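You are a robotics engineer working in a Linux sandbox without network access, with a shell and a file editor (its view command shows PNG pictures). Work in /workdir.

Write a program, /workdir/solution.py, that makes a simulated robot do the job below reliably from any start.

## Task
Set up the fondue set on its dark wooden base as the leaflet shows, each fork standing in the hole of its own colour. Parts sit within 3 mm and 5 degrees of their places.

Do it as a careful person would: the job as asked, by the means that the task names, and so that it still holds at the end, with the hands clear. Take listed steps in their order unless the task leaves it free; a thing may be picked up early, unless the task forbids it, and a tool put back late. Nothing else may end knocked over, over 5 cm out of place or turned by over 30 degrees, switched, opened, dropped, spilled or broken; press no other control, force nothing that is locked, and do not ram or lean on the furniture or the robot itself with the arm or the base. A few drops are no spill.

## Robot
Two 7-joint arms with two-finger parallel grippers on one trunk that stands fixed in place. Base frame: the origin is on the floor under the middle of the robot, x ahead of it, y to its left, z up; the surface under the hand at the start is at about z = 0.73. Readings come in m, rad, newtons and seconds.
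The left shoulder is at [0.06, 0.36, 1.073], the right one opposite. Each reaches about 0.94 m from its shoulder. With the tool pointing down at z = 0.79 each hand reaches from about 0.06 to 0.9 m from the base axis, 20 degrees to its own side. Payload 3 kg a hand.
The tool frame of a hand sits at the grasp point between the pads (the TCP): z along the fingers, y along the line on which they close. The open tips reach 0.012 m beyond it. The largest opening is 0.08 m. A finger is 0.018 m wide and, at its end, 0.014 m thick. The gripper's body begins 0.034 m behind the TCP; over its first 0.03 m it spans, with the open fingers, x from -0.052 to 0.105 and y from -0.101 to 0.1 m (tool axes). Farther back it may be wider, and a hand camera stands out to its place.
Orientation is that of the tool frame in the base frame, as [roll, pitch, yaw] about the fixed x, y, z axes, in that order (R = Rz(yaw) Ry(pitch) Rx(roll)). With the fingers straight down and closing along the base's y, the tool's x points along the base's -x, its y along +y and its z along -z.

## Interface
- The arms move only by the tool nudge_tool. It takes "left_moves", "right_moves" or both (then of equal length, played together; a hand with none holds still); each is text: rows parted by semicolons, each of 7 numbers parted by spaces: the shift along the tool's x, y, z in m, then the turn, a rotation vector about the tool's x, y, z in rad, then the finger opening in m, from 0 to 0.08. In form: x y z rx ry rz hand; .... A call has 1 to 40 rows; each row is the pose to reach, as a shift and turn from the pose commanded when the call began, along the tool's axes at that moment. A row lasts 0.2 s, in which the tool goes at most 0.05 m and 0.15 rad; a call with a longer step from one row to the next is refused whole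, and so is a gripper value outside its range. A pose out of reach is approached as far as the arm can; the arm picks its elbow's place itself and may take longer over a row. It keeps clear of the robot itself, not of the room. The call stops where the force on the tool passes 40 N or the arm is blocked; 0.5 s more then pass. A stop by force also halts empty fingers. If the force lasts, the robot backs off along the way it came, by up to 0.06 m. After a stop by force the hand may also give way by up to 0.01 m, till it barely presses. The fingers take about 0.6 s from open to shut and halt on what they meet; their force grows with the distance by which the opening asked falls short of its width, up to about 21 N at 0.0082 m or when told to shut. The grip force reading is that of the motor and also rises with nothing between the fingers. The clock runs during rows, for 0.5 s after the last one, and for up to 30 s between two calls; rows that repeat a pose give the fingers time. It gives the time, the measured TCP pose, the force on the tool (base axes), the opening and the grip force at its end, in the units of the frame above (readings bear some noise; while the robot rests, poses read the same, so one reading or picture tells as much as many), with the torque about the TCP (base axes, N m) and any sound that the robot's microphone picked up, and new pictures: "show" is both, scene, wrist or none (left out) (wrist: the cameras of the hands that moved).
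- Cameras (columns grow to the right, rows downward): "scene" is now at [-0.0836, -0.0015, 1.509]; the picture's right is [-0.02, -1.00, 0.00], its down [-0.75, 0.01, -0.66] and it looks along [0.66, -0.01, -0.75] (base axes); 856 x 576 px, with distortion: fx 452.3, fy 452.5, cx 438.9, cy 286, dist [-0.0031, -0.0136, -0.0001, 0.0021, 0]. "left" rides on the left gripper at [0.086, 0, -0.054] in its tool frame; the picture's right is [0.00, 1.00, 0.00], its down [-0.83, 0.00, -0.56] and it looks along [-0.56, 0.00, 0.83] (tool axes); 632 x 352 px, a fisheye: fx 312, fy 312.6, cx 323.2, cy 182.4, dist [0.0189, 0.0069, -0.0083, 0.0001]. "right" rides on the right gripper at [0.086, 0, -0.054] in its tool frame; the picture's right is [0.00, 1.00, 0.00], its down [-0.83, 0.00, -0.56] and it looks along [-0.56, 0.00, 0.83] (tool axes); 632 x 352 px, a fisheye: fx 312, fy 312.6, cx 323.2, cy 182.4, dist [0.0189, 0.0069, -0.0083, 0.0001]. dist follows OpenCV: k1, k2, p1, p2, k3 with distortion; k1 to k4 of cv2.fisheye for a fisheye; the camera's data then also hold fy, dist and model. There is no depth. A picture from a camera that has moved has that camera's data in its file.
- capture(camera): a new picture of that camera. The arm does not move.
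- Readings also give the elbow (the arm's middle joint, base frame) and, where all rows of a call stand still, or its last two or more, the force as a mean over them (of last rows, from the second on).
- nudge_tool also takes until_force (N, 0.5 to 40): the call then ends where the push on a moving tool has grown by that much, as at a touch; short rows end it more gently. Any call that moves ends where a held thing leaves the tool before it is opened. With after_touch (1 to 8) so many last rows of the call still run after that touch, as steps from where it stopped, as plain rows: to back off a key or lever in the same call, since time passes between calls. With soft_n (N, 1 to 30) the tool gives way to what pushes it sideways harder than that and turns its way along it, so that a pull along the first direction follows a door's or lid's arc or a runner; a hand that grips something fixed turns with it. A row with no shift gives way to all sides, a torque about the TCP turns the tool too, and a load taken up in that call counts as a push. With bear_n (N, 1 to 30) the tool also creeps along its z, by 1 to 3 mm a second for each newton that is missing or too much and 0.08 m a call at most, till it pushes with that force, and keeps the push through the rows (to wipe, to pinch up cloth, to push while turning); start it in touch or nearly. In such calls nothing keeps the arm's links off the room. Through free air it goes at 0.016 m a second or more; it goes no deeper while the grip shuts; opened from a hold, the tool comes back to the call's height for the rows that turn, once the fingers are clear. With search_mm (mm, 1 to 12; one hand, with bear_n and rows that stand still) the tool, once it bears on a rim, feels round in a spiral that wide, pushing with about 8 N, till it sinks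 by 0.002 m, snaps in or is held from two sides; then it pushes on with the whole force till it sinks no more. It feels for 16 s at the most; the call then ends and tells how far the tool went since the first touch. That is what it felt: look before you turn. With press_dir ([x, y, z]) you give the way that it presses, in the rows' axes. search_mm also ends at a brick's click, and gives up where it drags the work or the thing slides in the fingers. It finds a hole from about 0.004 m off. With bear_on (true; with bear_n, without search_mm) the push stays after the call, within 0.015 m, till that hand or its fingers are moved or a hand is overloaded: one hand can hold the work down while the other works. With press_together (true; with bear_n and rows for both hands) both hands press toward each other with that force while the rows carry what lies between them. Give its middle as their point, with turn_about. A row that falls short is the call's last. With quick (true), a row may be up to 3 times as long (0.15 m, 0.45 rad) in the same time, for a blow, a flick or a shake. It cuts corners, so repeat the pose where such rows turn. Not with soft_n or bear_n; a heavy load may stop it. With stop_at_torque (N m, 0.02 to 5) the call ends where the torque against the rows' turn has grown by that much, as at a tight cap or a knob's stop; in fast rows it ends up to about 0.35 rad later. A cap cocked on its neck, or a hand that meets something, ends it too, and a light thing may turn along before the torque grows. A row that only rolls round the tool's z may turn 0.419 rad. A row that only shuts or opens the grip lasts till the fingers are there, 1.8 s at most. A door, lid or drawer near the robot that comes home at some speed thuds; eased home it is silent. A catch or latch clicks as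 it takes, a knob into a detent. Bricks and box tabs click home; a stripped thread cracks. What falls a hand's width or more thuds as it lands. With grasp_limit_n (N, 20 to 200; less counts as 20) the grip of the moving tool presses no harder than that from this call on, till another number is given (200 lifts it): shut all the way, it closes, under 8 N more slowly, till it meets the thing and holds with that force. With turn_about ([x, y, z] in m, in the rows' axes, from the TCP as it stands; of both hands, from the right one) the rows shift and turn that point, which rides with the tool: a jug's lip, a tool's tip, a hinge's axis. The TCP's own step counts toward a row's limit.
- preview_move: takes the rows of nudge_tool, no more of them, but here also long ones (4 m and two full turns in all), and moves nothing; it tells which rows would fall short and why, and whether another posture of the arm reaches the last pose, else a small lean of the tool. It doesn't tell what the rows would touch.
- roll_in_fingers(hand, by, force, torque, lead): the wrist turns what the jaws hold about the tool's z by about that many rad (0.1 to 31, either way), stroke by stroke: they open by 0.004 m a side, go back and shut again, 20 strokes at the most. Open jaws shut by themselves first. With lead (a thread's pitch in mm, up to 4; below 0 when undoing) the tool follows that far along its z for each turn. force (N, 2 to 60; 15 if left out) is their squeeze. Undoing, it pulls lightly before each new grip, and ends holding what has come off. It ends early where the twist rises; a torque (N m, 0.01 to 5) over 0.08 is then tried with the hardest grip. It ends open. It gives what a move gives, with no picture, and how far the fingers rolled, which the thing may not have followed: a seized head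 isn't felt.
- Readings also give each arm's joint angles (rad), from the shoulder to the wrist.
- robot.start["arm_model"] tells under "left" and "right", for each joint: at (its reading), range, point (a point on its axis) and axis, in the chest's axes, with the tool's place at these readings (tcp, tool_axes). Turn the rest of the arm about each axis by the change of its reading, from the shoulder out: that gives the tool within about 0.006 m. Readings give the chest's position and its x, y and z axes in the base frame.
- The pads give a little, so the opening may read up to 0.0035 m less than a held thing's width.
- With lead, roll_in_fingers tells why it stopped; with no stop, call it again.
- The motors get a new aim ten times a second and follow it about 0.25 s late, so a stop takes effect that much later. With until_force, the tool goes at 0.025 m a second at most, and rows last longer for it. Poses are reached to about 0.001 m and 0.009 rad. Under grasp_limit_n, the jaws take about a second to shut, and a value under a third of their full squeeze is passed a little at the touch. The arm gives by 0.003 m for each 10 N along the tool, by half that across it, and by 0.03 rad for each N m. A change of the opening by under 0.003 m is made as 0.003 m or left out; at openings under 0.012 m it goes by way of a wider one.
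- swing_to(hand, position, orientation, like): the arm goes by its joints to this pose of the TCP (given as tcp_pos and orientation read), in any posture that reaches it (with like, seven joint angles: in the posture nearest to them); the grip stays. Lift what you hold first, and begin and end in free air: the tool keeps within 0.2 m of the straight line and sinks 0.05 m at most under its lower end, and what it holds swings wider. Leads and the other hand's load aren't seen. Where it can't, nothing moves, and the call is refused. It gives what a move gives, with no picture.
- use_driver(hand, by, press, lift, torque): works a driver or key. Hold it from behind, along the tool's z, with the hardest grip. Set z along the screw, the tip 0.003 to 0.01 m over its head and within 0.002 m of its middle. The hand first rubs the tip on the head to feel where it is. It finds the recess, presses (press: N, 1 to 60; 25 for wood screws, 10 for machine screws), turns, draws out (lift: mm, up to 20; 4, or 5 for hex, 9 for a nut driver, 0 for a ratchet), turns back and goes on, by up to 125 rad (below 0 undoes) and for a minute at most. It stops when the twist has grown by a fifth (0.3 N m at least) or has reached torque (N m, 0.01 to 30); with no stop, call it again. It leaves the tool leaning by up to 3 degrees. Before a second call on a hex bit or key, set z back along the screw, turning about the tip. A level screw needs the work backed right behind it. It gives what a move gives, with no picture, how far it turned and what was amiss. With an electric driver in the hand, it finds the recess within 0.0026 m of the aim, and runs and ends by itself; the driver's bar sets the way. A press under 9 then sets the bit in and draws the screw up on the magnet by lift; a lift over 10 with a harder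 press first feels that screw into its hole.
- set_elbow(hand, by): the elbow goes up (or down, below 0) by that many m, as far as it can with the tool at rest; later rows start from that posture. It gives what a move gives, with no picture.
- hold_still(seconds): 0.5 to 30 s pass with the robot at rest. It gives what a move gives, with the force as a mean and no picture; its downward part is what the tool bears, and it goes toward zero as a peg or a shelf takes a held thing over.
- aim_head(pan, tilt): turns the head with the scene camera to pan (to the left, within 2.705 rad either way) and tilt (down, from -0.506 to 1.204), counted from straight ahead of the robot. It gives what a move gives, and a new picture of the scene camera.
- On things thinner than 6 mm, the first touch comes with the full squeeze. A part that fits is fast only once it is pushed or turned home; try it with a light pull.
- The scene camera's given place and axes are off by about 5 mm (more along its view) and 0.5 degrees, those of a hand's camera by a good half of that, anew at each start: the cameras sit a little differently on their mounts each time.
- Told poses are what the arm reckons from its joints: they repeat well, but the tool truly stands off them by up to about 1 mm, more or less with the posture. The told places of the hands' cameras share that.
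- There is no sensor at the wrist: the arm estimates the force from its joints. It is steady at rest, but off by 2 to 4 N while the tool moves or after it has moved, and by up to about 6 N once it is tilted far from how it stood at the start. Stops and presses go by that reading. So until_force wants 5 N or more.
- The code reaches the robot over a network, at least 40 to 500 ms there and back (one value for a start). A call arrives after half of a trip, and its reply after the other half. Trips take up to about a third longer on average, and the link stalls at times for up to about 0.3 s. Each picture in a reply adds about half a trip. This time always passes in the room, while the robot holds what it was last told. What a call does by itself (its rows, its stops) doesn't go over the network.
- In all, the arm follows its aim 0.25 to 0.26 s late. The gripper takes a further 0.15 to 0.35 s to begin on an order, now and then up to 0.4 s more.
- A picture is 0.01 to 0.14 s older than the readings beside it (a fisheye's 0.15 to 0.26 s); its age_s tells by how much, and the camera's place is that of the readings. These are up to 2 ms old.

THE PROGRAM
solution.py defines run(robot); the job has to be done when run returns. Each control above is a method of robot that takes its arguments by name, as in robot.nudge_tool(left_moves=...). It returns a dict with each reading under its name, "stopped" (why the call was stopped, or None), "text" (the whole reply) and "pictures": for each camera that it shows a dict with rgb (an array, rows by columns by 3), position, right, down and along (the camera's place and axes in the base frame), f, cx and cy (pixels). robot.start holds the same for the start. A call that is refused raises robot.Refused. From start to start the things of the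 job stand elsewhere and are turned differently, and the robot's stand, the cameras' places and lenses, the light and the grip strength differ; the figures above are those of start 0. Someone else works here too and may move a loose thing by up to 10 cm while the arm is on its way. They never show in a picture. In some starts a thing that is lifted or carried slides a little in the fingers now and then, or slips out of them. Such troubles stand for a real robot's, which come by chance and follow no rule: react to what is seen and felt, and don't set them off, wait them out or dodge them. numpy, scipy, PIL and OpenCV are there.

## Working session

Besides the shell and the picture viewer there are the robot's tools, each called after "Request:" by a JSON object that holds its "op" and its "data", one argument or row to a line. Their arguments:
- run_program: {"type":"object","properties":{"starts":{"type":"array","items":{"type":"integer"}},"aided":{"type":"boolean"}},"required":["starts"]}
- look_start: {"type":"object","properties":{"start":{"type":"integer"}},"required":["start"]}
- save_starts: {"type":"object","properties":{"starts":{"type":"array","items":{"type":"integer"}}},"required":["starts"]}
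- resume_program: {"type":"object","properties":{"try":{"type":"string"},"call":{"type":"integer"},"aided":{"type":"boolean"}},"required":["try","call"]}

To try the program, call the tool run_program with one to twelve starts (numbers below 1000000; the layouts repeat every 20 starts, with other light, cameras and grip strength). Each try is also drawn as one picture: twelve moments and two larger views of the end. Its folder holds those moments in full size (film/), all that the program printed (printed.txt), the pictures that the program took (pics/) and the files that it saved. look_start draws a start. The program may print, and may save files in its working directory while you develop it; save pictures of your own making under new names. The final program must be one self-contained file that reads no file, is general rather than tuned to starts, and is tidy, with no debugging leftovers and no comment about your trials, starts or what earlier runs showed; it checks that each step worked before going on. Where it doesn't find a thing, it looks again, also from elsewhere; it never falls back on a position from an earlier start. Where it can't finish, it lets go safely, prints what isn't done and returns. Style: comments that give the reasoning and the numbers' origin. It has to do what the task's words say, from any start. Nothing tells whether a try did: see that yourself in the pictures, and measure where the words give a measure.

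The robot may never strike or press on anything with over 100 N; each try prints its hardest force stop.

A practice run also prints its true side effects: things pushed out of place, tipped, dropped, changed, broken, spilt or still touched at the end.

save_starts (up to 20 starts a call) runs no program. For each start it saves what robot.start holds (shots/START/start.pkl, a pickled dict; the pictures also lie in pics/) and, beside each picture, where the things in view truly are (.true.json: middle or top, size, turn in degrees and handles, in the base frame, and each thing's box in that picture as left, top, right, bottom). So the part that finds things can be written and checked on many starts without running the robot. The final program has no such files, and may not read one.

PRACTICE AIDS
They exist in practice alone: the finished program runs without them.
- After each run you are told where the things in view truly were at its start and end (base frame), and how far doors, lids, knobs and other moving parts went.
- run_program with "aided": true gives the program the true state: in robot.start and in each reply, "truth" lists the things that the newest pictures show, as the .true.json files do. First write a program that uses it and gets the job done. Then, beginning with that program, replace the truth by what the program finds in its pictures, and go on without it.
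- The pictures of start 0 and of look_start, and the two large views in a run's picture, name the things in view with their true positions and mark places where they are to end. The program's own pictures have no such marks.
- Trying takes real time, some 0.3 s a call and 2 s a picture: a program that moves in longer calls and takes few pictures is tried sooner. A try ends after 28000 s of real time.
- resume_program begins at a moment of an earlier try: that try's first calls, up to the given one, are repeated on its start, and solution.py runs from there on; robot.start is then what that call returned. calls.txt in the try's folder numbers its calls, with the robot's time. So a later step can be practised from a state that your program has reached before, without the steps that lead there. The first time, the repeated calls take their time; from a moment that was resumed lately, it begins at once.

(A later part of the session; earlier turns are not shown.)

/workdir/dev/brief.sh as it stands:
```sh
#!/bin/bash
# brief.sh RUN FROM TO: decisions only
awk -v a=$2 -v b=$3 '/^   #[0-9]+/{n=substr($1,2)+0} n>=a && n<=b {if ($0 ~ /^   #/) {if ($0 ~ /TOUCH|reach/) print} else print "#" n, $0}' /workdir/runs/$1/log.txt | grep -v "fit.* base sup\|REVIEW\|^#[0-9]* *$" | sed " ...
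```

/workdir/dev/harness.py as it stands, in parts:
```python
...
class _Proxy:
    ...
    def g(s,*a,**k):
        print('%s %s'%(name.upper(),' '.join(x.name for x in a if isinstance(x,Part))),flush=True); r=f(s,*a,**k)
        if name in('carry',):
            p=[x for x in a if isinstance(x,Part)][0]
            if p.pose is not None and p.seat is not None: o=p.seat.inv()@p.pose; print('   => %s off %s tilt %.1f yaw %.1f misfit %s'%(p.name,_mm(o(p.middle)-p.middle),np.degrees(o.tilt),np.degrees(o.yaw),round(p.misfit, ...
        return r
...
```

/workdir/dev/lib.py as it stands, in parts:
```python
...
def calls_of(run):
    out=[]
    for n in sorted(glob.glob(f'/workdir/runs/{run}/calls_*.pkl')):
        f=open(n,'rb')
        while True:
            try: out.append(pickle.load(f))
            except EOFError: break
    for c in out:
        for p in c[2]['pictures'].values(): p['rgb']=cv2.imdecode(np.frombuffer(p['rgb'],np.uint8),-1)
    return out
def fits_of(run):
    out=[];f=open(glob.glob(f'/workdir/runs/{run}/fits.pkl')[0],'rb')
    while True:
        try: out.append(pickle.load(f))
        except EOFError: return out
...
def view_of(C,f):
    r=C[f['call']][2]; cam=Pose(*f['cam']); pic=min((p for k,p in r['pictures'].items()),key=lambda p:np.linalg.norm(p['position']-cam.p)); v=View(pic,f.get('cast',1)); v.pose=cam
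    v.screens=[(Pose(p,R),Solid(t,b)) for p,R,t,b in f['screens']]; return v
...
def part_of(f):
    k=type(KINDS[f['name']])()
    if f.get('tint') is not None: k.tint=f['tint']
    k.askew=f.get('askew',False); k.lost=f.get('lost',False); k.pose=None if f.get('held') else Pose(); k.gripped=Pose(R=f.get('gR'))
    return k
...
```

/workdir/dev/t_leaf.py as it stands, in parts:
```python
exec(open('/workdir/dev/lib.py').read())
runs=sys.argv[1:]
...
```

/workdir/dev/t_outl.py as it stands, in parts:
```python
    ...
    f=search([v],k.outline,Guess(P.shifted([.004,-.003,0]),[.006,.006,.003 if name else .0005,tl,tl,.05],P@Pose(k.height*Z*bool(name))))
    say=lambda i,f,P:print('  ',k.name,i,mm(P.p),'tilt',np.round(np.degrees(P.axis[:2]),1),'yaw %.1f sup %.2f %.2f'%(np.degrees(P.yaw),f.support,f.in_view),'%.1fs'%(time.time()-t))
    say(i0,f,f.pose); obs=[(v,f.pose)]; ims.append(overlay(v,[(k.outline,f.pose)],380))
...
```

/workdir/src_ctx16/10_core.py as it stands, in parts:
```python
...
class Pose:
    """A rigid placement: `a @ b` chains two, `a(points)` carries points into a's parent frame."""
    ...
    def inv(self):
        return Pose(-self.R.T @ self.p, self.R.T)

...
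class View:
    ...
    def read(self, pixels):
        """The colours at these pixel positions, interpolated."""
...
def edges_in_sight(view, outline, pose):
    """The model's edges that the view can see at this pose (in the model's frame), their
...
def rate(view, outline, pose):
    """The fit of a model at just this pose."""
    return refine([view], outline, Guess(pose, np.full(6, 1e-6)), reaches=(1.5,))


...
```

```bash
cd /workdir; dev/brief.sh 036_start409 82 100 170; echo; dev/brief.sh 036_start411 266 290 170; echo; dev/brief.sh 036_start412 16 26 170
```

```text
#82 fit[72] ring sup 0.63 view 0.71 p [ 727.4 -149.3 846.3] tilt 0.2 yaw 89.8 kept tcp [44.5 37.8 9.2] marks 0.90/40 |  [ 0.4 1.7 -0.2] tilt 1.0 yaw -150.0
#83 fit[74] ring sup 0.65 view 0.71 p [ 727.3 -149.4 842. ] tilt 0.3 yaw 89.8 kept tcp [44.5 37.8 9.2] marks 0.88/40 |  [ 0.3 1.6 -0.5] tilt 1.0 yaw -150.0
 #84 t300 R rows 15 {uf6} -> p [ 689.8 -105. 837.4] F [-0.7 0.5 -1.2] w 22.1 TOUCH e29/-2 
#87 fit[77] ring sup 0.67 view 0.95 p [ 727.3 -149.1 828.6] tilt 0.2 yaw 89.4 marks 0.82/55 |  [0.3 0.9 0.1] tilt 0.0 yaw -150.0
#87 => ring off [-0.2 -0. 0.3] tilt 0.3 yaw -0.6 misfit 0.14
#87 CARRY pot
#87 plan pot left score 1.00 lean 15 grip [63. 36. 66.] target [-0. -0. 93.]
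#90 fit[78] pot sup 0.74 view 0.86 p [788.1 205.7 737.7] tilt 0.3 yaw 45.9 marks 1.00/8 |  [ 2.3 -0.3 -1.8] tilt 0.0 yaw -134.0
#90 find pot True 9s
#90 fit[79] pot sup 0.49 view 0.60 p [947. 104.6 756.8] tilt 21.9 yaw -58.7 FOUND marks 0.78/37 |  [ 171.9 -111.4 14.5] tilt 0.0 yaw -134.0
#90 plan pot left score -1.00 lean 44 grip [-0. 73. 66.] target [-0. -0. 93.]
#90 plan pot left score -1.00 lean 44 grip [-0. 73. 66.] target [-0. -0. 93.]
#90 plan pot left score -1.00 lean 44 grip [-0. 73. 66.] target [-0. -0. 93.]
#90 plan pot left score -1.00 lean 44 grip [-0. 73. 66.] target [-0. -0. 93.]
#90 plan pot left score -1.00 lean 44 grip [-0. 73. 66.] target [-0. -0. 93.]
#90 DRAW_OUT pot
#90 TAKE_APART pot
#90 plan pot left score -1.00 lean 44 grip [-0. 73. 66.] target [355. -60. -3.]
#90 pot: no grip on the pot had room and reach
#90 CHECK_BOARD 
#92 SEEK pot
#93 find pot True 9s
#93 fit[80] pot sup 0.69 view 1.00 p [786. 207.5 739.8] tilt 0.2 yaw 46.3 FOUND marks 0.81/62 |  [0.1 1.5 0.3] tilt 0.0 yaw -134.0
#93 CONFIRM pot
#95 fit[81] pot sup 0.82 view 0.87 p [787.7 205.9 737.1] tilt 0.1 yaw 46.1 marks 0.96/45 |  [ 1.8 -0.2 -2.4] tilt 0.0 yaw -134.0
#97 fit[83] ring sup 0.71 view 0.97 p [ 727.2 -149.8 828.2] tilt 0.1 yaw 88.1 marks 0.77/57 |  [ 0.2 0.2 -0.3] tilt 0.0 yaw -150.0
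#97 CARRY pot
#97 plan pot left score 1.00 lean 15 grip [63. 37. 66.] target [-0. -0. 93.]
#99 fit[84] pot sup 0.75 view 0.85 p [788.4 205.9 737.6] tilt 0.3 yaw 45.9 marks 1.00/8 |  [ 2.6 -0.1 -1.9] tilt 0.0 yaw -134.0
#99 find pot False 10s
#99 SEEK pot
#100 find pot True 10s
#100 fit[85] pot sup 0.81 view 1.00 p [787.2 205.9 735.9] tilt 0.3 yaw 46.0 FOUND marks 0.98/60 |  [ 1.3 -0.2 -3.6] tilt 0.0 yaw -134.0
#100 CONFIRM pot

#266 CARRY fork
#266 plan left score 1.00 lean 0 grip [ 0. 0. 175.] target [395. 152. 0.]
#267 fit[208] sup 0.90 view 0.70 p [627.3 26.8 749.3] tilt 0.4 yaw 90.3 marks 1.00/32 |  [ 0.1 -0.8 0.3] tilt 0.0 yaw -90.0
#267 plan left score 1.00 lean 0 grip [ 0. 0. 175.] target [395. 152. 0.]
#267 GRASP left score 1.00 lean 0 grip [ 0. 0. 175.] target [395. 152. 0.]
#270 fit[209] sup 0.89 view 0.98 p [628.4 27.3 814.6] tilt 0.5 yaw 90.4 held tcp [ -2. -0.2 174.7] marks 1.00/30 |  [ 0.6 -0.6 0.6] tilt 0.0 yaw -90.0
#270 INSERT fork
#271 fit[210] sup 0.76 view 0.99 p [522.4 296. 805. ] tilt 0.6 yaw 90.3 held tcp [ -3.2 0.1 174.6] marks 0.71/31 |  [ 0.2 -0.4 1. ] tilt 1.0 yaw -90.0
#272 fit[212] sup 0.81 view 0.99 p [525.1 294.4 784.3] tilt 0.1 yaw 89.8 kept tcp [ -3.2 0.1 174.6] marks 0.90/31 |  [0. 0.3 1.3] tilt 1.0 yaw -90.0
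#273 fit[214] sup 0.80 view 0.99 p [525.1 294.4 779. ] tilt 0.1 yaw 89.8 kept tcp [ -3.2 0.1 174.6] marks 0.97/31 |  [-0. 0.3 1. ] tilt 1.0 yaw -90.0
 #274 t993 L rows 32 {uf6} -> p [525.2 290.9 914. ] F [-1. 0. 2.8] w 2.6 TOUCH e1/0 
#277 fit[217] sup 0.86 view 0.75 p [524.4 294.6 740.3] tilt 0.3 yaw 89.8 marks 0.95/42 |  [-0.2 -0.2 1.3] tilt 0.0 yaw -90.0
#277 => off [ 0.4 0.1 -0. ] tilt 0.3 yaw -0.1 misfit 0.15
#277 fork: no grip on the had room and reach
#277 CHECK_BOARD 
#279 CARRY ring
#279 plan ring right score 1.00 lean 0 grip [51. 29. 9.] target [-0. 0. 89.]
#281 fit[218] ring sup 0.86 view 0.92 p [ 695.8 -427.7 746.5] tilt 0.3 yaw -29.3 marks 0.94/60 |  [-0.2 -0.7 0. ] tilt 0.0 yaw 90.0
#281 plan ring right score 1.00 lean 0 grip [51. 29. 9.] target [-0. 0. 89.]
#281 GRASP ring right score 1.00 lean 0 grip [51. 29. 9.] target [-0. 0. 89.]
#284 fit[219] ring sup 0.87 view 0.68 p [ 695.6 -430.3 785.6] tilt 0.4 yaw -26.9 held tcp [51.4 29.3 9.9] marks 0.94/40 |  [-0.4 -0.3 -0.9] tilt 0.0 yaw 93.0
#284 INSERT ring
#285 fit[220] ring sup 0.70 view 0.68 p [ 676.8 -101.8 869.6] tilt 0.3 yaw 89.4 kept tcp [51.4 29.3 9.9] marks 0.97/40 |  [ 0.9 1.2 -0.9] tilt 0.0 yaw -151.0
#286 fit[222] ring sup 0.73 view 0.68 p [678.3 -98.8 847.3] tilt 0.1 yaw 90.3 kept tcp [51.4 29.3 9.9] marks 1.00/40 |  [ 1.3 1.2 -0.2] tilt 0.0 yaw -150.0
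#287 fit[224] ring sup 0.67 view 0.68 p [677.3 -98.6 842.1] tilt 0.1 yaw 90.3 kept tcp [51.4 29.3 9.9] marks 1.00/40 |  [ 1.3 0.4 -0.4] tilt 0.0 yaw -150.0
 #288 t1035 R rows 15 {uf6} -> p [648.2 -48. 838.3] F [-3.6 1.1 -1.4] w 24.3 TOUCH e71/-11 

#18 fit[18] cup sup 0.71 view 1.00 p [465.3 210.2 739.6] tilt 1.4 yaw 0.3 |  [-0.3 0.3 0.6] tilt 0.0 yaw 140.0
#18 plan cup right score 0.67 lean 21 grip [-0. 0. 27.] target [ 0. -0. 10.]
#18 GRASP cup right score 0.67 lean 21 grip [-0. 0. 27.] target [ 0. -0. 10.]
#21 fit[19] cup sup 0.87 view 0.97 p [455.9 209.2 779.8] tilt 17.0 yaw 0.3 held tcp [ 2. -0.1 29.6] best 0.87 [ 0. -0. 0.] |  [-4.8 -0. -0. ] tilt 0.0 yaw 140.0
#21 INSERT cup
#22 INSERT cup
 #23 t107 R rows 23 {uf6} -> p [467.1 209.8 767.4] F [-1.1 -0.7 1.5] w 54.3 TOUCH e45/-5 
#25 fit[20] cup sup 0.68 view 1.00 p [464.7 209.9 739.4] tilt 1.6 yaw 0.3 |  [-0.8 0.1 0.4] tilt 0.0 yaw 140.0
#25 find cup True 10s
#25 fit[21] cup sup 0.68 view 1.00 p [464.3 210. 739.7] tilt 1.8 yaw 0.1 FOUND |  [-1.2 -0.1 0.7] tilt 0.0 yaw 140.0
#25 cup: the right arm has no way there within its reach
#25 CHECK_BOARD 
```

```bash
cd /workdir && python3 dev/v.py 036_start412 "[18,19]" 500 2; sed -n 1,140p src/30_kit.py
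```

```text
# ---------------------------------------------------------------------------------------------
# The kit. Sizes were measured in close views and by touch. Each part's frame has its origin in
# the middle of its underside and z along its axis; the base's x runs along its length.
# ---------------------------------------------------------------------------------------------

DECK, BLOCK_TOP, BOARD_THICKNESS = 0.020, 0.045, 0.009
FORK_HOLES = np.array([[x, y, BLOCK_TOP] for x in (-0.127, 0.127) for y in (0.05, 0.0, -0.05)])
LEG_HOLES = np.array([0.059 * heading(a) + DECK * Z for a in np.radians([90, 210, 330])])
PAINT_RADIUS, FORK_HOLE_RADIUS, LEG_HOLE_RADIUS = 0.013, 0.006, 0.0041
# Against the wood, brass has less blue for its green, the red enamel less green for its red, and
# paper more blue for its red.
GOLD_INSIDE, RED_INSIDE, PALE_INSIDE = unit([[0, -0.6, 1], [-0.5, 1, 0.3], [0.4, 0, -1]])
FINE = 0.002                    # spacing of the points that fill the height map

# The base lies in a nest of battens on the parts board, which also bears the racks and rails.
BOARD = ((-0.42, -0.093, -BOARD_THICKNESS), (0.42, 0.217, 0.0))
BLOCKS = (((-0.145, -0.075, 0), (-0.109, 0.075, BLOCK_TOP)),
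          ((0.109, -0.075, 0), (0.145, 0.075, BLOCK_TOP)))
FORK_RACK = ((0.167, 0.139, 0), (0.413, 0.165, 0.030))
LEG_RACK = ((-0.158, 0.149, 0), (-0.032, 0.175, 0.011))
FIXTURES = Solid(boxes=[
    BOARD, *BLOCKS, FORK_RACK, LEG_RACK, ((-0.145, -0.075, 0), (0.145, 0.075, DECK)),
    ((-0.155, -0.085, 0), (0.155, 0.085, 0.006)),
    ((-0.369, -0.088, 0), (-0.361, 0.052, 0.008)), ((-0.299, -0.088, 0), (-0.291, 0.052, 0.008))])
FIXTURE_SURFACE = FIXTURES.points(FINE)
BARE_BOARD, BOARD_COLOUR = np.linspace((-0.2, 0.11, 0), (0.41, 0.11, 0), 60), (1.0, 0.86, 0.67)
FORK_SLOTS = np.array([[0.1853 + 0.042 * i, 0.1521, 0.0] for i in range(6)])
LEG_SLOTS = np.array([[-0.05 - 0.045 * i, 0.1626, 0.003] for i in range(3)])

BASE_MARKS = Edges.join(
    [circle(PAINT_RADIUS, BLOCK_TOP, BRIGHT_INSIDE, 24, hole) for hole in FORK_HOLES]
    + [circle(FORK_HOLE_RADIUS, BLOCK_TOP, DARK_INSIDE, 16, hole) for hole in FORK_HOLES]
    + [circle(LEG_HOLE_RADIUS, DECK, DARK_INSIDE, 16, hole) for hole in LEG_HOLES])
RACK_MARKS = Edges.join([circle(0.0056, FORK_RACK[1][2], DARK_INSIDE, 16, slot) for slot in FORK_SLOTS]
                        + [circle(LEG_HOLE_RADIUS, LEG_RACK[1][2], DARK_INSIDE, 16, slot) for slot in LEG_SLOTS])


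def base_marks(eye):
    """The paint rings and holes, which give the base's pose finely from close by."""
    return BASE_MARKS


def all_marks(eye):
    """With the racks' holes as well, for work at the racks."""
    return Edges.join([BASE_MARKS, RACK_MARKS])


def at_racks(pose):
    return pose.p[1] > FORK_RACK[0][1]


def base_outline(eye):
    """What shows of the base and its board from afar; it tells their two ends apart."""
    return Edges.join([BASE_MARKS, box_outline(*BOARD, eye, ANY, 0.02)]
                      + [box_outline(*block, eye, DARK_INSIDE, 0.01) for block in BLOCKS])


# The leaflet is a sheet that leans back on two ribs and a foot plate; y points to its reader.
LEAFLET_HALF, LEAFLET_DEPTH, LEAFLET_HEIGHT, LEAFLET_RIDGE = 0.21, 0.0965, 0.268, -0.0575
LEAFLET = Solid(boxes=[
    ((-LEAFLET_HALF, np.interp(z, (0, LEAFLET_HEIGHT), (-LEAFLET_DEPTH, LEAFLET_RIDGE - 0.004)), z),
     (LEAFLET_HALF, np.interp(z, (0, LEAFLET_HEIGHT), (LEAFLET_DEPTH, LEAFLET_RIDGE)),
      z + LEAFLET_HEIGHT / 20)) for z in np.arange(20) * LEAFLET_HEIGHT / 20])
LEAFLET_SURFACE = LEAFLET.points(FINE)


def leaflet_outline(eye):
    """The sheet's top and sides, and its foot (from the front) or the plate's (from behind)."""
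    top, front, back = (np.array([0, y, z]) for y, z in (
        (LEAFLET_RIDGE, LEAFLET_HEIGHT), (LEAFLET_DEPTH, 0), (-LEAFLET_DEPTH, 0.002)))
    side, from_behind = LEAFLET_HALF * X, eye[1] < 0
    foot = back if from_behind else front
    pieces = [line(top - side, top + side, Z, PALE_INSIDE, 24),
              line(foot - side, foot + side, -Z, PALE_INSIDE, 24)]
    for end in (side, -side):
        pieces.append(line(top + end, front + end, end, PALE_INSIDE, 20))
        pieces.append(line(back + end, front + end, end, PALE_INSIDE, 20 * from_behind))
    return Edges.join(pieces)


GREY = (0.57, 1.5)              # blue over red of a colourless thing, even if it mirrors the wood
AIMED_MISFIT = 0.67             # a third of the job's tolerance is kept in hand for errors of sight
UPSET = 0.12                    # three times the tilt that a socket allows a rod


class Part(Solid):
    """One part of the set: its shape, its look and how it is held. Its seat and its likeliest
    pose are in the base's frame; it has no pose while it is held or before it is first found."""

    shape = ()                  # tubes, and boxes if any
    circles = ()                # (radius, height) of those that show from afar; a rod has none
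    patch = ()                  # (radius, height) of circles on which its colour is read
    blueness = (0.0, np.inf)    # the range of its blue as a share of its red
    stands_at = 0.0             # how far over the board it is laid out
    period = 0.0                # the turn after which it looks and fits the same; 0 if round
    grip_radius = 0.0           # where the TCP stands: 0 on the axis, else astride a wall
    grip_height = 0.0
    widths = ()                 # the least and the most that the fingers read when they hold it
    opening = FULL_OPENING
    leans = (-45, 45)           # the hand's least and greatest lean on it, in degrees
    over_flange = False         # whether the finger tips stand just above a part of it
    sink = 0.0                  # how far it goes into what holds it
    sockets = ()                # for a rod, the places where it can stand
    spins = (0.0,)              # the turns that it may make as the pads shut on it
    top_shows = True            # whether a picture tells how high it is between the pads

    def __init__(self, pose=None):
        super().__init__(*self.shape)
        self.name = type(self).__name__.lower()
        self.surface, self.skin = self.points(FINE), self.points(0.008)
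        self.height, self.radius = self.surface[:, 2].max(), self.tubes[:, 1].max()
        self.middle = self.height / 2 * Z
        self.patch_points = np.concatenate([ring_points(r, z, 24) for r, z in self.patch])
        self.pose, self.lost = pose, pose is None
        self.fallen = False                     # whether it is a rod that is in no socket
        self.located = False                    # whether such a rod has been seen from two sides
        self.missed_at = []                     # where it was last upright, before a search for it
        self.dropped_at = None                  # where it left the fingers, until it is taken again
        self.askew = False                      # whether a mishap may have turned it unseen
        self.failed_grips = []                  # tool poses that could not be reached or shut on it
        self.gripped = self.in_hand = None      # its pose in the tool frame: at first, and now
        self.home, self.seat = pose, None       # where it was laid out, and where it belongs
        self.rests_on = []
        self.displaced = []                     # the forks moved out of its way, with their places
        self.tries, self.drags, self.allowed = 0, 0, AIMED_MISFIT

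    # Its look

    def edges(self, eye):
        """The edges of its body, for a camera at `eye`."""
        raise NotImplementedError

    def marks(self, eye):
        """Further edges, which tell how a round body is turned."""
        return []

    def unhidden(self, pieces, eye):
        edges = Edges.join(pieces)
```

View /tmp/a.png

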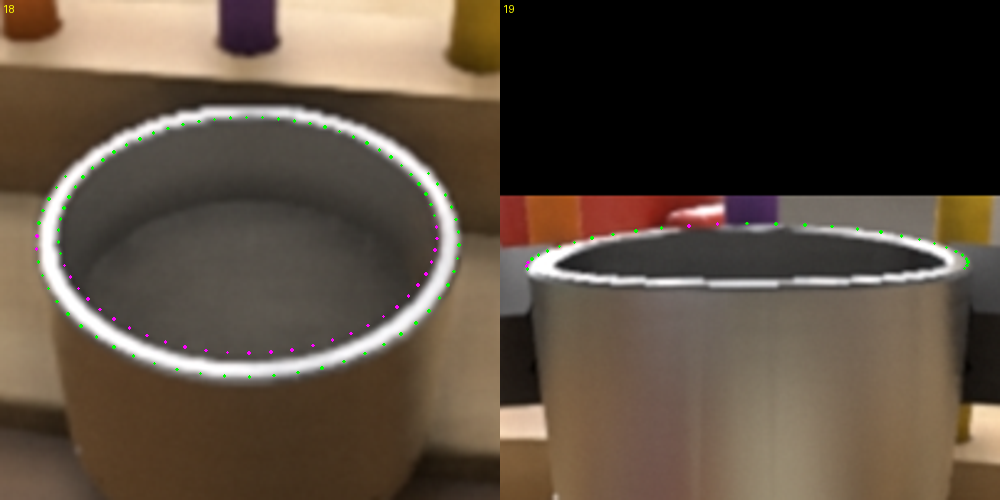

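```bash
cd /workdir && sed -n 140,439p src/30_kit.py
```

```text
        edges = Edges.join(pieces)
        return edges.only(~self.hides(edges.points, eye))

    def outline(self, eye):
        return self.unhidden(self.edges(eye) + self.marks(eye), eye)

    def marks_found(self, view, pose):
        """How many points of its marks lie on edges of the picture, and how many are in sight."""
        edges, normals, _ = edges_in_sight(view, lambda eye: self.unhidden(self.marks(eye), eye), pose)
        pixels = view.project(pose(edges.points))
        found, weight = match_edges(view, pixels, normals, edges.contrast, 2)
        return np.sum(weight * (np.abs(np.sum((found - pixels) * normals, 1)) < 1.6)), len(weight)

    def colour_in(self, view, pose):
        colours = view.colours(pose(self.patch_points))
        return np.median(colours, 0) + 1 if len(colours) else None

    def shows(self, view, fit):
        """Whether a fit is one of this part: by its edges and, unless it is held or fits well
        where it is expected, by its colour."""
        held = self.pose is None and not self.lost
        expected = not self.lost or self.sockets and fit.pose.tilt < UPSET
        return fit.support > 0.45 and fit.in_view > 0.25 and bool(
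            held or expected and fit.support > 0.72 or self.has_colour(self.colour_in(view, fit.pose), fit))

    def has_colour(self, colour, fit):
        return colour is None or self.blueness[0] < colour[2] / colour[0] < self.blueness[1]

    def socket_at(self, pose):
        """The pose, nearest to this one, in which it stands in a socket; None if it is in none."""
        return next((upright(socket, pose.yaw) for socket in self.sockets
                     if pose.tilt < UPSET and np.linalg.norm(socket - pose.p) < 0.01), None)

    @property
    def lies(self):
        return self.fallen and self.pose.tilt > UPSET

    @property
    def haunts(self):
        """Where it may be, for all that is known, while it has not been seen well."""
        if self.lost:
            return [self.pose, *self.missed_at]
        return self.missed_at if self.lies and not self.located else []

    # Its grips

    def grips(self):
        """Tool poses in the part's frame; turned about the part's axis they give all others."""
        grips = []
        for lean in np.radians(np.arange(self.leans[0], self.leans[1] + 1, 7.5)):
            # A leaning finger's corner reaches lower than its tip.
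            rise = (0.009 * abs(np.sin(lean)) + 0.012 * (np.cos(lean) - 1)) * self.over_flange
            grips += [Pose((0, y, self.grip_height + rise), tool_turn(0, lean))
                      for y in {self.grip_radius, -self.grip_radius}]
        return grips

    def can_grip(self, p, R, askew):
        return np.ones(p.shape[:-1], bool)

    def readings(self, pose):
        """The poses that look the same as this one, yet call for other grips."""
        return [pose]

    def feel_turn(self, width):
        """How far it is turned from what was thought, by the width at which it is held."""
        return 0.0

    # Its seat

    def is_near(self, pose):
        return np.linalg.norm(self.pose(self.middle) - pose(self.middle)) < 0.02

    @property
    def aim(self):
        """The seat, moved most of the way to where the parts under it were seen to stand."""
        offsets = [below.pose.p - below.seat.p for below in self.rests_on if below.misfit < 2]
        return self.seat.shifted(0.7 * np.mean(offsets, 0) * (1, 1, 0)) if offsets else self.seat

    @property
    def misfit(self):
        """How far from its seat it was last seen, as a share of the job's 3 mm and 5 degrees."""
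        if self.lost or self.pose is None or self.seat is None:
            return np.inf
        off = self.seat.inv() @ self.pose
        turn = wrap(off.yaw, self.period) if self.period else 0
        return max(np.linalg.norm(off(self.middle) - self.middle) / 0.003,
                   np.hypot(off.tilt, turn) / np.radians(5))


class Cup(Part):
    shape = ([(0.025, 0.028, 0.0, 0.036), (0.0, 0.025, 0.0, 0.003)],)
    circles = ((0.025, 0.036), (0.028, 0.036))
    patch, blueness = ((0.008, 0.0355), (0.016, 0.0355)), GREY
    grip_height, widths, opening, sink = 0.027, (0.052, 0.059), 0.076, 0.0105

    def edges(self, eye):
        # The polished wall mirrors the wood around it; only the bright lip stands out.
        return [circle(0.025, 0.0356, DARK_INSIDE, 64), circle(0.028, 0.0349, BRIGHT_INSIDE, 64)]


class Crown(Part):
    shape = ([(0.0, 0.024, 0.0, 0.006), (0.0, 0.029, 0.006, 0.010), (0.0105, 0.0145, 0.010, 0.024)],)
    circles = ((0.029, 0.009), (0.0105, 0.024))
    patch, blueness = ((0.017, 0.010), (0.026, 0.010)), (0.0, 0.72)
    period = np.pi / 6
    grip_height, widths, opening, sink = 0.0245, (0.025, 0.032), 0.052, 0.006
    leans, over_flange = (-30, 30), True
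    spins = np.radians(np.arange(-15, 15, 5))
    DOTS = Edges.join([circle(0.0025, 0.010, DARK_INSIDE, 8, 0.022 * heading(a))
                       for a in np.radians(np.arange(0, 360, 30))])

    def edges(self, eye):
        return [rim(0.0288, 0.009, 1, 1, eye, GOLD_INSIDE), rim(0.0288, 0.0067, 1, -1, eye, GOLD_INSIDE),
                circle(0.01075, 0.0235, DARK_INSIDE, 32)]

    def marks(self, eye):
        return [self.DOTS]


class Ring(Part):
    shape = ([(0.047, 0.071, 0.0, 0.009)],)
    circles = ((0.071, 0.006), (0.047, 0.006))
    patch, blueness = ((0.052, 0.009), (0.066, 0.009)), GREY
    stands_at = 0.008
    period = 2 * np.pi / 3
    grip_radius, grip_height, widths, opening, sink = 0.059, 0.009, (0.021, 0.028), 0.044, 0.0095
    leans = (-22.5, 22.5)
    HOLES = Edges.join([circle(0.0045, 0.009, ANY, 20, hole) for hole in LEG_HOLES])

    def edges(self, eye):
        return [rim(r, z, wall, face, eye, DARK_INSIDE, count=72)
                for r, wall in ((0.071, 1), (0.047, -1))
                for z, face in ((0.0086, 1), (0.0005, -1))]

    def marks(self, eye):
        return [self.HOLES]

    def can_grip(self, p, R, askew):
        """Between the holes, so that the pins come up clear of the fingers."""
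        return np.linalg.norm(p[..., None, :2] - LEG_HOLES[:, :2], axis=-1).min(-1) > 0.02


class Pot(Part):
    shape = ([(0.0712, 0.0745, 0.024, 0.079), (0.0, 0.069, 0.013, 0.024), (0.0, 0.046, 0.0, 0.013)],
             [((-0.019, 0.070, 0.058), (0.019, 0.091, 0.0652)),
              ((-0.019, -0.091, 0.058), (0.019, -0.070, 0.0652))])
    circles = ((0.071, 0.079), (0.0745, 0.079))
    patch, blueness = ((0.04, 0.079), (0.06, 0.079)), GREY
    period = np.pi
    grip_radius, grip_height, widths, opening, sink = 0.073, 0.066, (0.0008, 0.0075), 0.030, 0.0065
    leans = (-22.5, 22.5)

    def edges(self, eye):
        return [circle(0.071, 0.0778, -RED_INSIDE, 120), fillet(0.0744, 0.0795, 1, 0.0024, eye, count=120),
                flanks(0.0744, 0.025, 0.070, eye, count=16),
                fillet(0.0744, 0.009, -1, 0.015, eye, count=120)]

    def marks(self, eye):
        # The boxes above are the handles' cores; their skins lie 1 mm further out, rounded.
        handles = Edges.join([box_outline(low - 0.001, high + 0.001, eye, ANY, 0.0015, 0.0042)
                              for low, high in self.boxes])
        return [handles.only(np.abs(handles.points[:, 1]) > 0.078)]

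    def can_grip(self, p, R, askew):
        """Beside a handle, and with the camera on that side, so that it sees the handle."""
        beside = np.abs(p[..., 0])
        return (beside > 0.034) & (beside < 0.064) & (R[..., 0, 0] * p[..., 0] < 0)


class Collar(Part):
    shape = ([(0.040, 0.070, 0.0, 0.005), (0.040, 0.076, 0.005, 0.008), (0.040, 0.043, 0.008, 0.024)],)
    circles = ((0.076, 0.007), (0.040, 0.024))
    patch, blueness = ((0.055, 0.008), (0.069, 0.008)), GREY
    grip_radius, grip_height, widths, opening, sink = 0.0415, 0.0225, (0.0008, 0.0075), 0.026, 0.0065
    leans, over_flange = (-22.5, 22.5), True

    def edges(self, eye):
        return [rim(0.076, 0.008, 1, 1, eye, count=96), rim(0.076, 0.006, 1, -1, eye, count=96),
                rim(0.043, 0.0235, 1, 1, eye, crease=ANY), circle(0.0399, 0.0235)]


class Rod(Part):
    """A part that stands only in a socket. One that has fallen is taken from the side, and the
    other hand then takes it from there as if it stood."""

    barrel = ()                 # radius, bottom and top of its thick stretch
    holds = ()                  # the heights at which it is held out to the other hand

    @property
    def barrel_middle(self):
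        return np.mean(self.barrel[1:]) * Z

    def likeness(self, colours):
        """A measure that is higher on its barrel than on what is around."""
        raise NotImplementedError

    def side_grips(self, to_hand_over):
        """Tool poses across it, which stop the finger tips 1.5 mm short of what it lies on. For
        the other hand to take it, the camera and the hand's lean must keep away from its top."""
        holds = self.holds if to_hand_over else np.arange(0.008, self.height - 0.005, 0.02)
        grips, body = [], KDTree(self.surface)
        for z, side, degrees in itertools.product(holds, (1, -1), range(45, 136, 15)):
            if not to_hand_over or degrees >= 75 and z + 0.11 < self.grip_height or (
                    degrees >= 90 and side == 1):
                lean = np.radians(degrees)
                short = 0.012 * np.sin(lean) + 0.009 * abs(np.cos(lean)) - self.barrel[0] + 0.0015
                grips.append(Pose((-side * short, 0, z), tool_turn(0, side * lean)))
        return [grip for grip in grips if body.query(grip(HAND_SKIN))[0].min() > 0.008]


class Leg(Rod):
    shape = ([(0.0, 0.00375, 0.0, 0.087), (0.0, 0.0073, 0.008, 0.079)],)
    barrel = (0.0073, 0.008, 0.079)
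    patch, blueness = ((0.0073, 0.03), (0.0073, 0.055)), GREY
    grip_height, widths, opening, sink = 0.060, (0.011, 0.018), 0.030, 0.008
    sockets = (*LEG_SLOTS, *(LEG_HOLES - sink * Z))
    holds = (0.018, 0.028)

    def edges(self, eye):
        return [flanks(0.0073, 0.010, 0.077, eye, DARK_INSIDE, 24),
                rim(0.0073, 0.008, 1, -1, eye, DARK_INSIDE, count=32),
                rim(0.0073, 0.079, 1, 1, eye, DARK_INSIDE, ANY, count=32)]

    def likeness(self, colours):
        return -np.log(colours.mean(-1) + 10) - 2 * np.linalg.norm(tint_of(colours), axis=-1)

    def readings(self, pose):
        return [pose, pose @ Pose(self.height * Z, rot(np.pi * X))][:1 + (pose.tilt > UPSET)]


class Fork(Rod):
    shape = ([(0.0, 0.0052, 0.0, 0.088), (0.0, 0.002, 0.088, 0.165)],
             [((-0.004, -0.0004, 0.165), (0.004, 0.0004, 0.194))])
    barrel = (0.0052, 0.0, 0.088)
    patch = ((0.001, 0.045), (0.001, 0.06), (0.001, 0.075))
    period = np.pi
    grip_height, widths, opening, sink = 0.175, (0.0008, 0.012), 0.018, 0.035
    leans = (-30, 22.5)         # beyond these its lower end is behind the pads, or out of the picture
    sockets = (*FORK_SLOTS, *(FORK_HOLES - sink * Z))
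    holds = (0.01, 0.025, 0.04, 0.055, 0.075, 0.11)
    STEM = Solid(shape[0])
    # The head is a Y of wire. Its two branches show well; the tines are mostly between the pads.
    BRANCHES = [Pose(0.165 * Z, rot(slant * Y)) for slant in (0.29, -0.29)]
    HEAD = (0.0081, 0.0027)     # what the fingers read across both tines, and on their flat
    tint = None                 # of its handle, once that has been seen

    def edges(self, eye):
        # It is seen against the holes and their paint, whose rims must not pass for its own.
        contrast = ANY if self.tint is None else -unit(self.tint)
        return [flanks(0.0052, 0.003, 0.085, eye, contrast, 16),
                rim(0.0051, 0.0, 1, -1, eye, contrast, count=32),
                rim(0.0052, 0.0882, 1, 1, eye, contrast, count=32)]

    @property
    def top_shows(self):
        """The branches serve where its turn is known and the pads don't lie flat on them."""
        return not self.askew and (self.pose is not None or abs(self.gripped.R[1, 1]) < 0.5)

    def marks(self, eye):
        """Its steel: the shaft and the branches."""
        if not self.top_shows:
            return [flanks(0.002, 0.1, 0.16, eye, count=16)]
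        return [flanks(0.002, 0.1, 0.16, eye, count=10)] + [
            flanks(0.0012, 0.005, 0.0095, pose.inv()(eye), count=8).placed(pose) for pose in self.BRANCHES]

    def unhidden(self, pieces, eye):
        edges = Edges.join(pieces)
        return edges.only(~self.STEM.hides(edges.points, eye))

    def likeness(self, colours):
        tints, hue = tint_of(colours), unit(self.tint)
        return np.maximum(tints @ hue - np.linalg.norm(np.cross(tints, hue), axis=-1), 0)

    def has_colour(self, colour, fit):
        """Its thin edges are matched by chance more often, so more of them and its colour must be
        in sight. The glossy handle mirrors the wood, which moves its hue by up to 35 degrees and
        takes up to a third of its tint; steel has under half."""
        if fit.support < 0.55 or colour is None:
            return False
        return self.tint is None or tint_of(colour) @ unit(self.tint) > max(
            np.cos(np.radians(42)) * np.linalg.norm(tint_of(colour)), 0.5 * np.linalg.norm(self.tint))

    def can_grip(self, p, R, askew):
        """Across both tines, which keeps it from turning; if it may be askew, by their flat, as
        the pads then turn it square, and with little lean, which gives the best view of it."""
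        return (np.abs(R[..., int(askew), 1]) > 0.999) & (R[..., 2, 2] < -0.95 * askew)

    def readings(self, pose):
        return [spun(pose, turn) for turn in np.arange(6 if self.fallen else 1) * np.pi / 6]

    def feel_turn(self, width):
        """Friction can hold the head skewed between the pads. Which way is not felt, so the two
        are tried in turn; from the width across the tines on, it is nearer to that than to flat."""
        across, flat = self.HEAD
        self.askew &= width > flat + 0.0013
        if not self.askew:
            return 0.0
        if width > across - 0.0003:
            return np.pi / 2
        return (-1) ** self.tries * (np.arcsin(width / np.hypot(across, flat)) - np.arctan2(flat, across))
```

```bash
cd /workdir && sed -n 340,403p src/10_core.py; sed -n 428,482p src/10_core.py; grep -h "GRASP cup" runs/02[5-9]*/log.txt runs/03*/log.txt | awk '{print $7}' | sort -n | uniq -c | tr '\n' ';'
```

```text
def edges_in_sight(view, outline, pose):
    """The model's edges that the view can see at this pose (in the model's frame), their
    normals in the picture, and their share of all the edges that face the camera."""
    edges = outline(pose.inv()(view.pose.p))
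    seen = view.sees(pose(edges.points))
    edges = edges.only(seen)
    placed = edges.placed(pose)
    pixels = view.project(placed.points)
    along = unit(view.project(placed.points + 1e-4 * placed.tangents) - pixels)
    normals = np.column_stack([along[:, 1], -along[:, 0]])
    out = view.project(placed.points + 1e-4 * placed.outward) - pixels
    normals *= np.where(np.sum(normals * out, 1) < 0, -1, 1)[:, None]
    return edges, normals, seen.sum() / max(len(seen), 1)


def edge_rise(inner, outer, contrast):
    """The step between the colours on an edge's two sides (..., 3), and the same as a share of
    their brightness. That makes an edge in the shade count like one in the light; the 25 grey
    levels added keep the grain of dark areas from counting."""
    step = outer - inner
    size, weighted = np.sqrt(np.einsum("...c,...c", step, step)), np.abs(contrast.sum(-1)) > 1e-4
    if np.any(contrast.any(-1) & ~weighted):
        gain = np.einsum("...c,...c", tint_of(outer) - tint_of(inner), contrast)
        size *= np.where(contrast.any(-1), np.clip(gain / 0.05, 0, 1), 1)
    rise = np.where(weighted, np.einsum("...c,...c", step, contrast), size)
    return rise, rise / ((outer + inner) @ np.full(3, 1 / 6) + 25)


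def score_edges(view, pixels, normals, contrast, gap):
    """From 0 to 1, how well sets of edge points (..., n, 2) lie within `gap` pixels of edges."""
    _, strength = edge_rise(view.read(pixels - gap * normals), view.read(pixels + gap * normals),
                            contrast)
    found = np.tanh(np.maximum(strength, 0) / 0.4) * view.frames(pixels)
    return found.sum(-1) / max(len(normals), 1)


def match_edges(view, pixels, normals, contrast, reach):
    """Looks for each edge point up to `reach` pixels along its normal. Gives the pixels found
    and a weight from 0 (nothing there) to 1 (a clear edge)."""
    along = np.column_stack([-normals[:, 1], normals[:, 0]])
    steps = np.arange(-np.ceil(reach) - 1.5, np.ceil(reach) + 1.6, 0.5)
    probes = pixels[:, None] + steps[None, :, None] * normals[:, None]
    profile = np.mean([view.read(probes + s * along[:, None]) for s in (-1, 0, 1)], 0)
    rise, strength = edge_rise(profile[:, :-4], profile[:, 4:], contrast[:, None])
    steps, left, mid, right = steps[3:-3], rise[:, :-2], rise[:, 1:-1], rise[:, 2:]
    peaks = np.where((mid >= left) & (mid > right), np.maximum(strength[:, 1:-1], 0), 0)
    best = np.argmax(np.sqrt(peaks) * np.exp(-0.5 * (steps / reach) ** 2), 1)
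    rows = np.arange(len(pixels))
    a, b, c = left[rows, best], mid[rows, best], right[rows, best]
    offset = steps[best] + 0.5 * np.clip(0.5 * (a - c) / (a - 2 * b + c - 1e-9), -0.5, 0.5)
    return pixels + offset[:, None] * normals, np.clip((peaks[rows, best] - 0.04) / 0.12, 0, 1)


class Fit:
    """A fitted pose, the share of its visible edges that were found in place (support), the
    share that was visible, and a merit that also counts against straying from the guess."""

    def __init__(self, pose, support, in_view, oddness):
        self.pose, self.support, self.in_view = pose, support, in_view
        self.merit = support * min(in_view / 0.3, 1) - 0.004 * oddness


    for reach in reaches:
        pose, matches, weights, shares = guess.at(x), [], [], []
        for view in views:
            edges, normals, share = edges_in_sight(view, outline, pose)
            found, weight = match_edges(view, view.project(pose(edges.points)), normals,
                                        edges.contrast, reach)
            matches.append((view, edges.points, found, normals))
            weights.append(weight)
            shares.append(share)

        def misses(x):
            pose = guess.at(x)
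            return np.concatenate([np.sum((view.project(pose(points)) - found) * normals, 1)
                                   for view, points, found, normals in matches])

        weight, miss = np.concatenate(weights), misses(x)
        slopes = np.column_stack([(misses(x + 1e-5 * np.eye(6)[i]) - miss) / 1e-5 for i in free])
        step = np.zeros(len(free))
        for scale in (reach / 2, reach / 3, reach / 4, reach / 4):
            # Neighbouring points share their errors, so each counts as good to one pixel only.
            w = weight / (1 + ((miss + slopes @ step) / scale) ** 2) ** 2
            step = -np.linalg.solve(slopes.T @ (w[:, None] * slopes) + np.diag(sigma ** -2.0),
                                    slopes.T @ (w * miss) + x[free] / sigma ** 2)
        x[free] += step
    support = np.sum(weight * (np.abs(misses(x)) < 1.0)) / max(len(weight), 1)
    return Fit(guess.at(x), support, max(shares), guess.oddness(x))


def rate(view, outline, pose):
    """The fit of a model at just this pose."""
    return refine([view], outline, Guess(pose, np.full(6, 1e-6)), reaches=(1.5,))


def search(views, outline, guess):
    """Like refine, for a guess that may be many pixels off: a population of poses drawn from
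    it is bred toward the pictures' edges, and its best is refined beside the guess itself."""
    random, count, kept = np.random.default_rng(0), 500, 40
    best = np.zeros((1, 6))
    for round_, gap in enumerate((4, 4, 3, 3, 2, 2, 1.5, 1.5)):
        if round_:
            a, b, c = best[random.integers(len(best), size=(3, count))]
            x = a + random.random((count, 1)) * (b - c) * 0.7
            x += random.normal(size=x.shape) * guess.sigma * 0.15 * 0.7 ** round_
        else:
            x = random.normal(size=(3 * count, 6)) * guess.sigma
        x = np.concatenate([best, x])
        turns, scores = Rotation.from_rotvec(x[:, 3:]).as_matrix(), -0.003 * guess.oddness(x)
        for view in views:
            edges, normals, _ = edges_in_sight(view, outline, guess.at(best[0] * (round_ > 3)))
            some = slice(None, None, len(normals) // 100 + 1)
            points = guess.frame(carried(guess.relative(edges.points[some]), x[:, :3], turns))
            scores += score_edges(view, view.project(points), normals[some], edges.contrast[some], gap)
        best = x[np.argsort(-scores)[:kept]]
    fits = [refine(views, outline, guess, x) for x in (None, best[0])]
    return max(fits, key=lambda fit: fit.merit)
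      1 0.07;      2 0.14;      1 0.21;      1 0.22;      1 0.24;      1 0.25;      1 0.28;      1 0.30;      1 0.31;      1 0.33;      1 0.37;      2 0.40;      2 0.41;      1 0.42;      1 0.44;      4 0.45;      1 0.47;      1 0.48;      1 0.52;      4 0.55;      2 0.56;      1 0.60;      2 0.64;      5 0.65;      1 0.67;      1 0.68;      1 0.78;      1 0.87;      1 0.89;      1 1.00;      1 1.01;      1 1.03;      2 1.05;      2 1.08;      1 1.11;      5 1.13;      1 1.16;      2 1.18;      1 1.19;      2 1.20;      1 1.21;      2 1.25;      1 1.26;      1 1.27;      4 1.29;
```

```bash
cd /workdir && cat > /tmp/t3.py <<'E'
exec(open('/workdir/dev/lib.py').read())
import os
for run in sorted(os.listdir('/workdir/runs')):
    if run[:3] not in('036','032'): continue
    F=fits_of(run); C=None
    for i,f in enumerate(F):
        if f.get('held') and f['name'] in ('cup','crown','collar','ring','pot'):
            C=C or calls_of(run)
            v=view_of(C,f); k=part_of(f); g=Pose(*f['guess']); p=Pose(*f['pose'])
            n0=len(edges_in_sight(v,k.outline,g)[1]); n1=len(edges_in_sight(v,k.outline,p)[1]); t=np.degrees((g.inv()@p).tilt)
            if n1<.8*n0 or t>5 or n0<60: print(run,i,f['name'],n0,n1,'dtilt %.1f'%t,'sup %.2f %.2f'%(rate(v,k.outline,g).support,rate(v,k.outline,p).support))
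E
timeout 550 python3 /tmp/t3.py | head -60
```

```text
032_start333 19 cup 94 29 dtilt 11.6 sup 0.23 0.99
032_start333 20 cup 29 29 dtilt 0.0 sup 0.75 0.75
032_start333 22 cup 29 29 dtilt 0.0 sup 0.75 0.75
032_start333 24 cup 29 29 dtilt 0.0 sup 0.76 0.76
032_start333 26 cup 29 29 dtilt 0.0 sup 0.79 0.79
032_start333 28 cup 29 29 dtilt 0.0 sup 0.79 0.79
032_start333 30 cup 12 93 dtilt 10.5 sup 0.01 0.65
032_start347 19 cup 42 46 dtilt 1.5 sup 0.15 0.50
032_start347 20 cup 46 55 dtilt 1.4 sup 0.32 0.52
032_start347 22 cup 55 55 dtilt 0.0 sup 0.62 0.62
032_start347 24 cup 55 55 dtilt 0.0 sup 0.63 0.63
032_start348 116 pot 132 152 dtilt 5.3 sup 0.14 0.88
036_start412 19 cup 94 30 dtilt 15.7 sup 0.57 0.87
```

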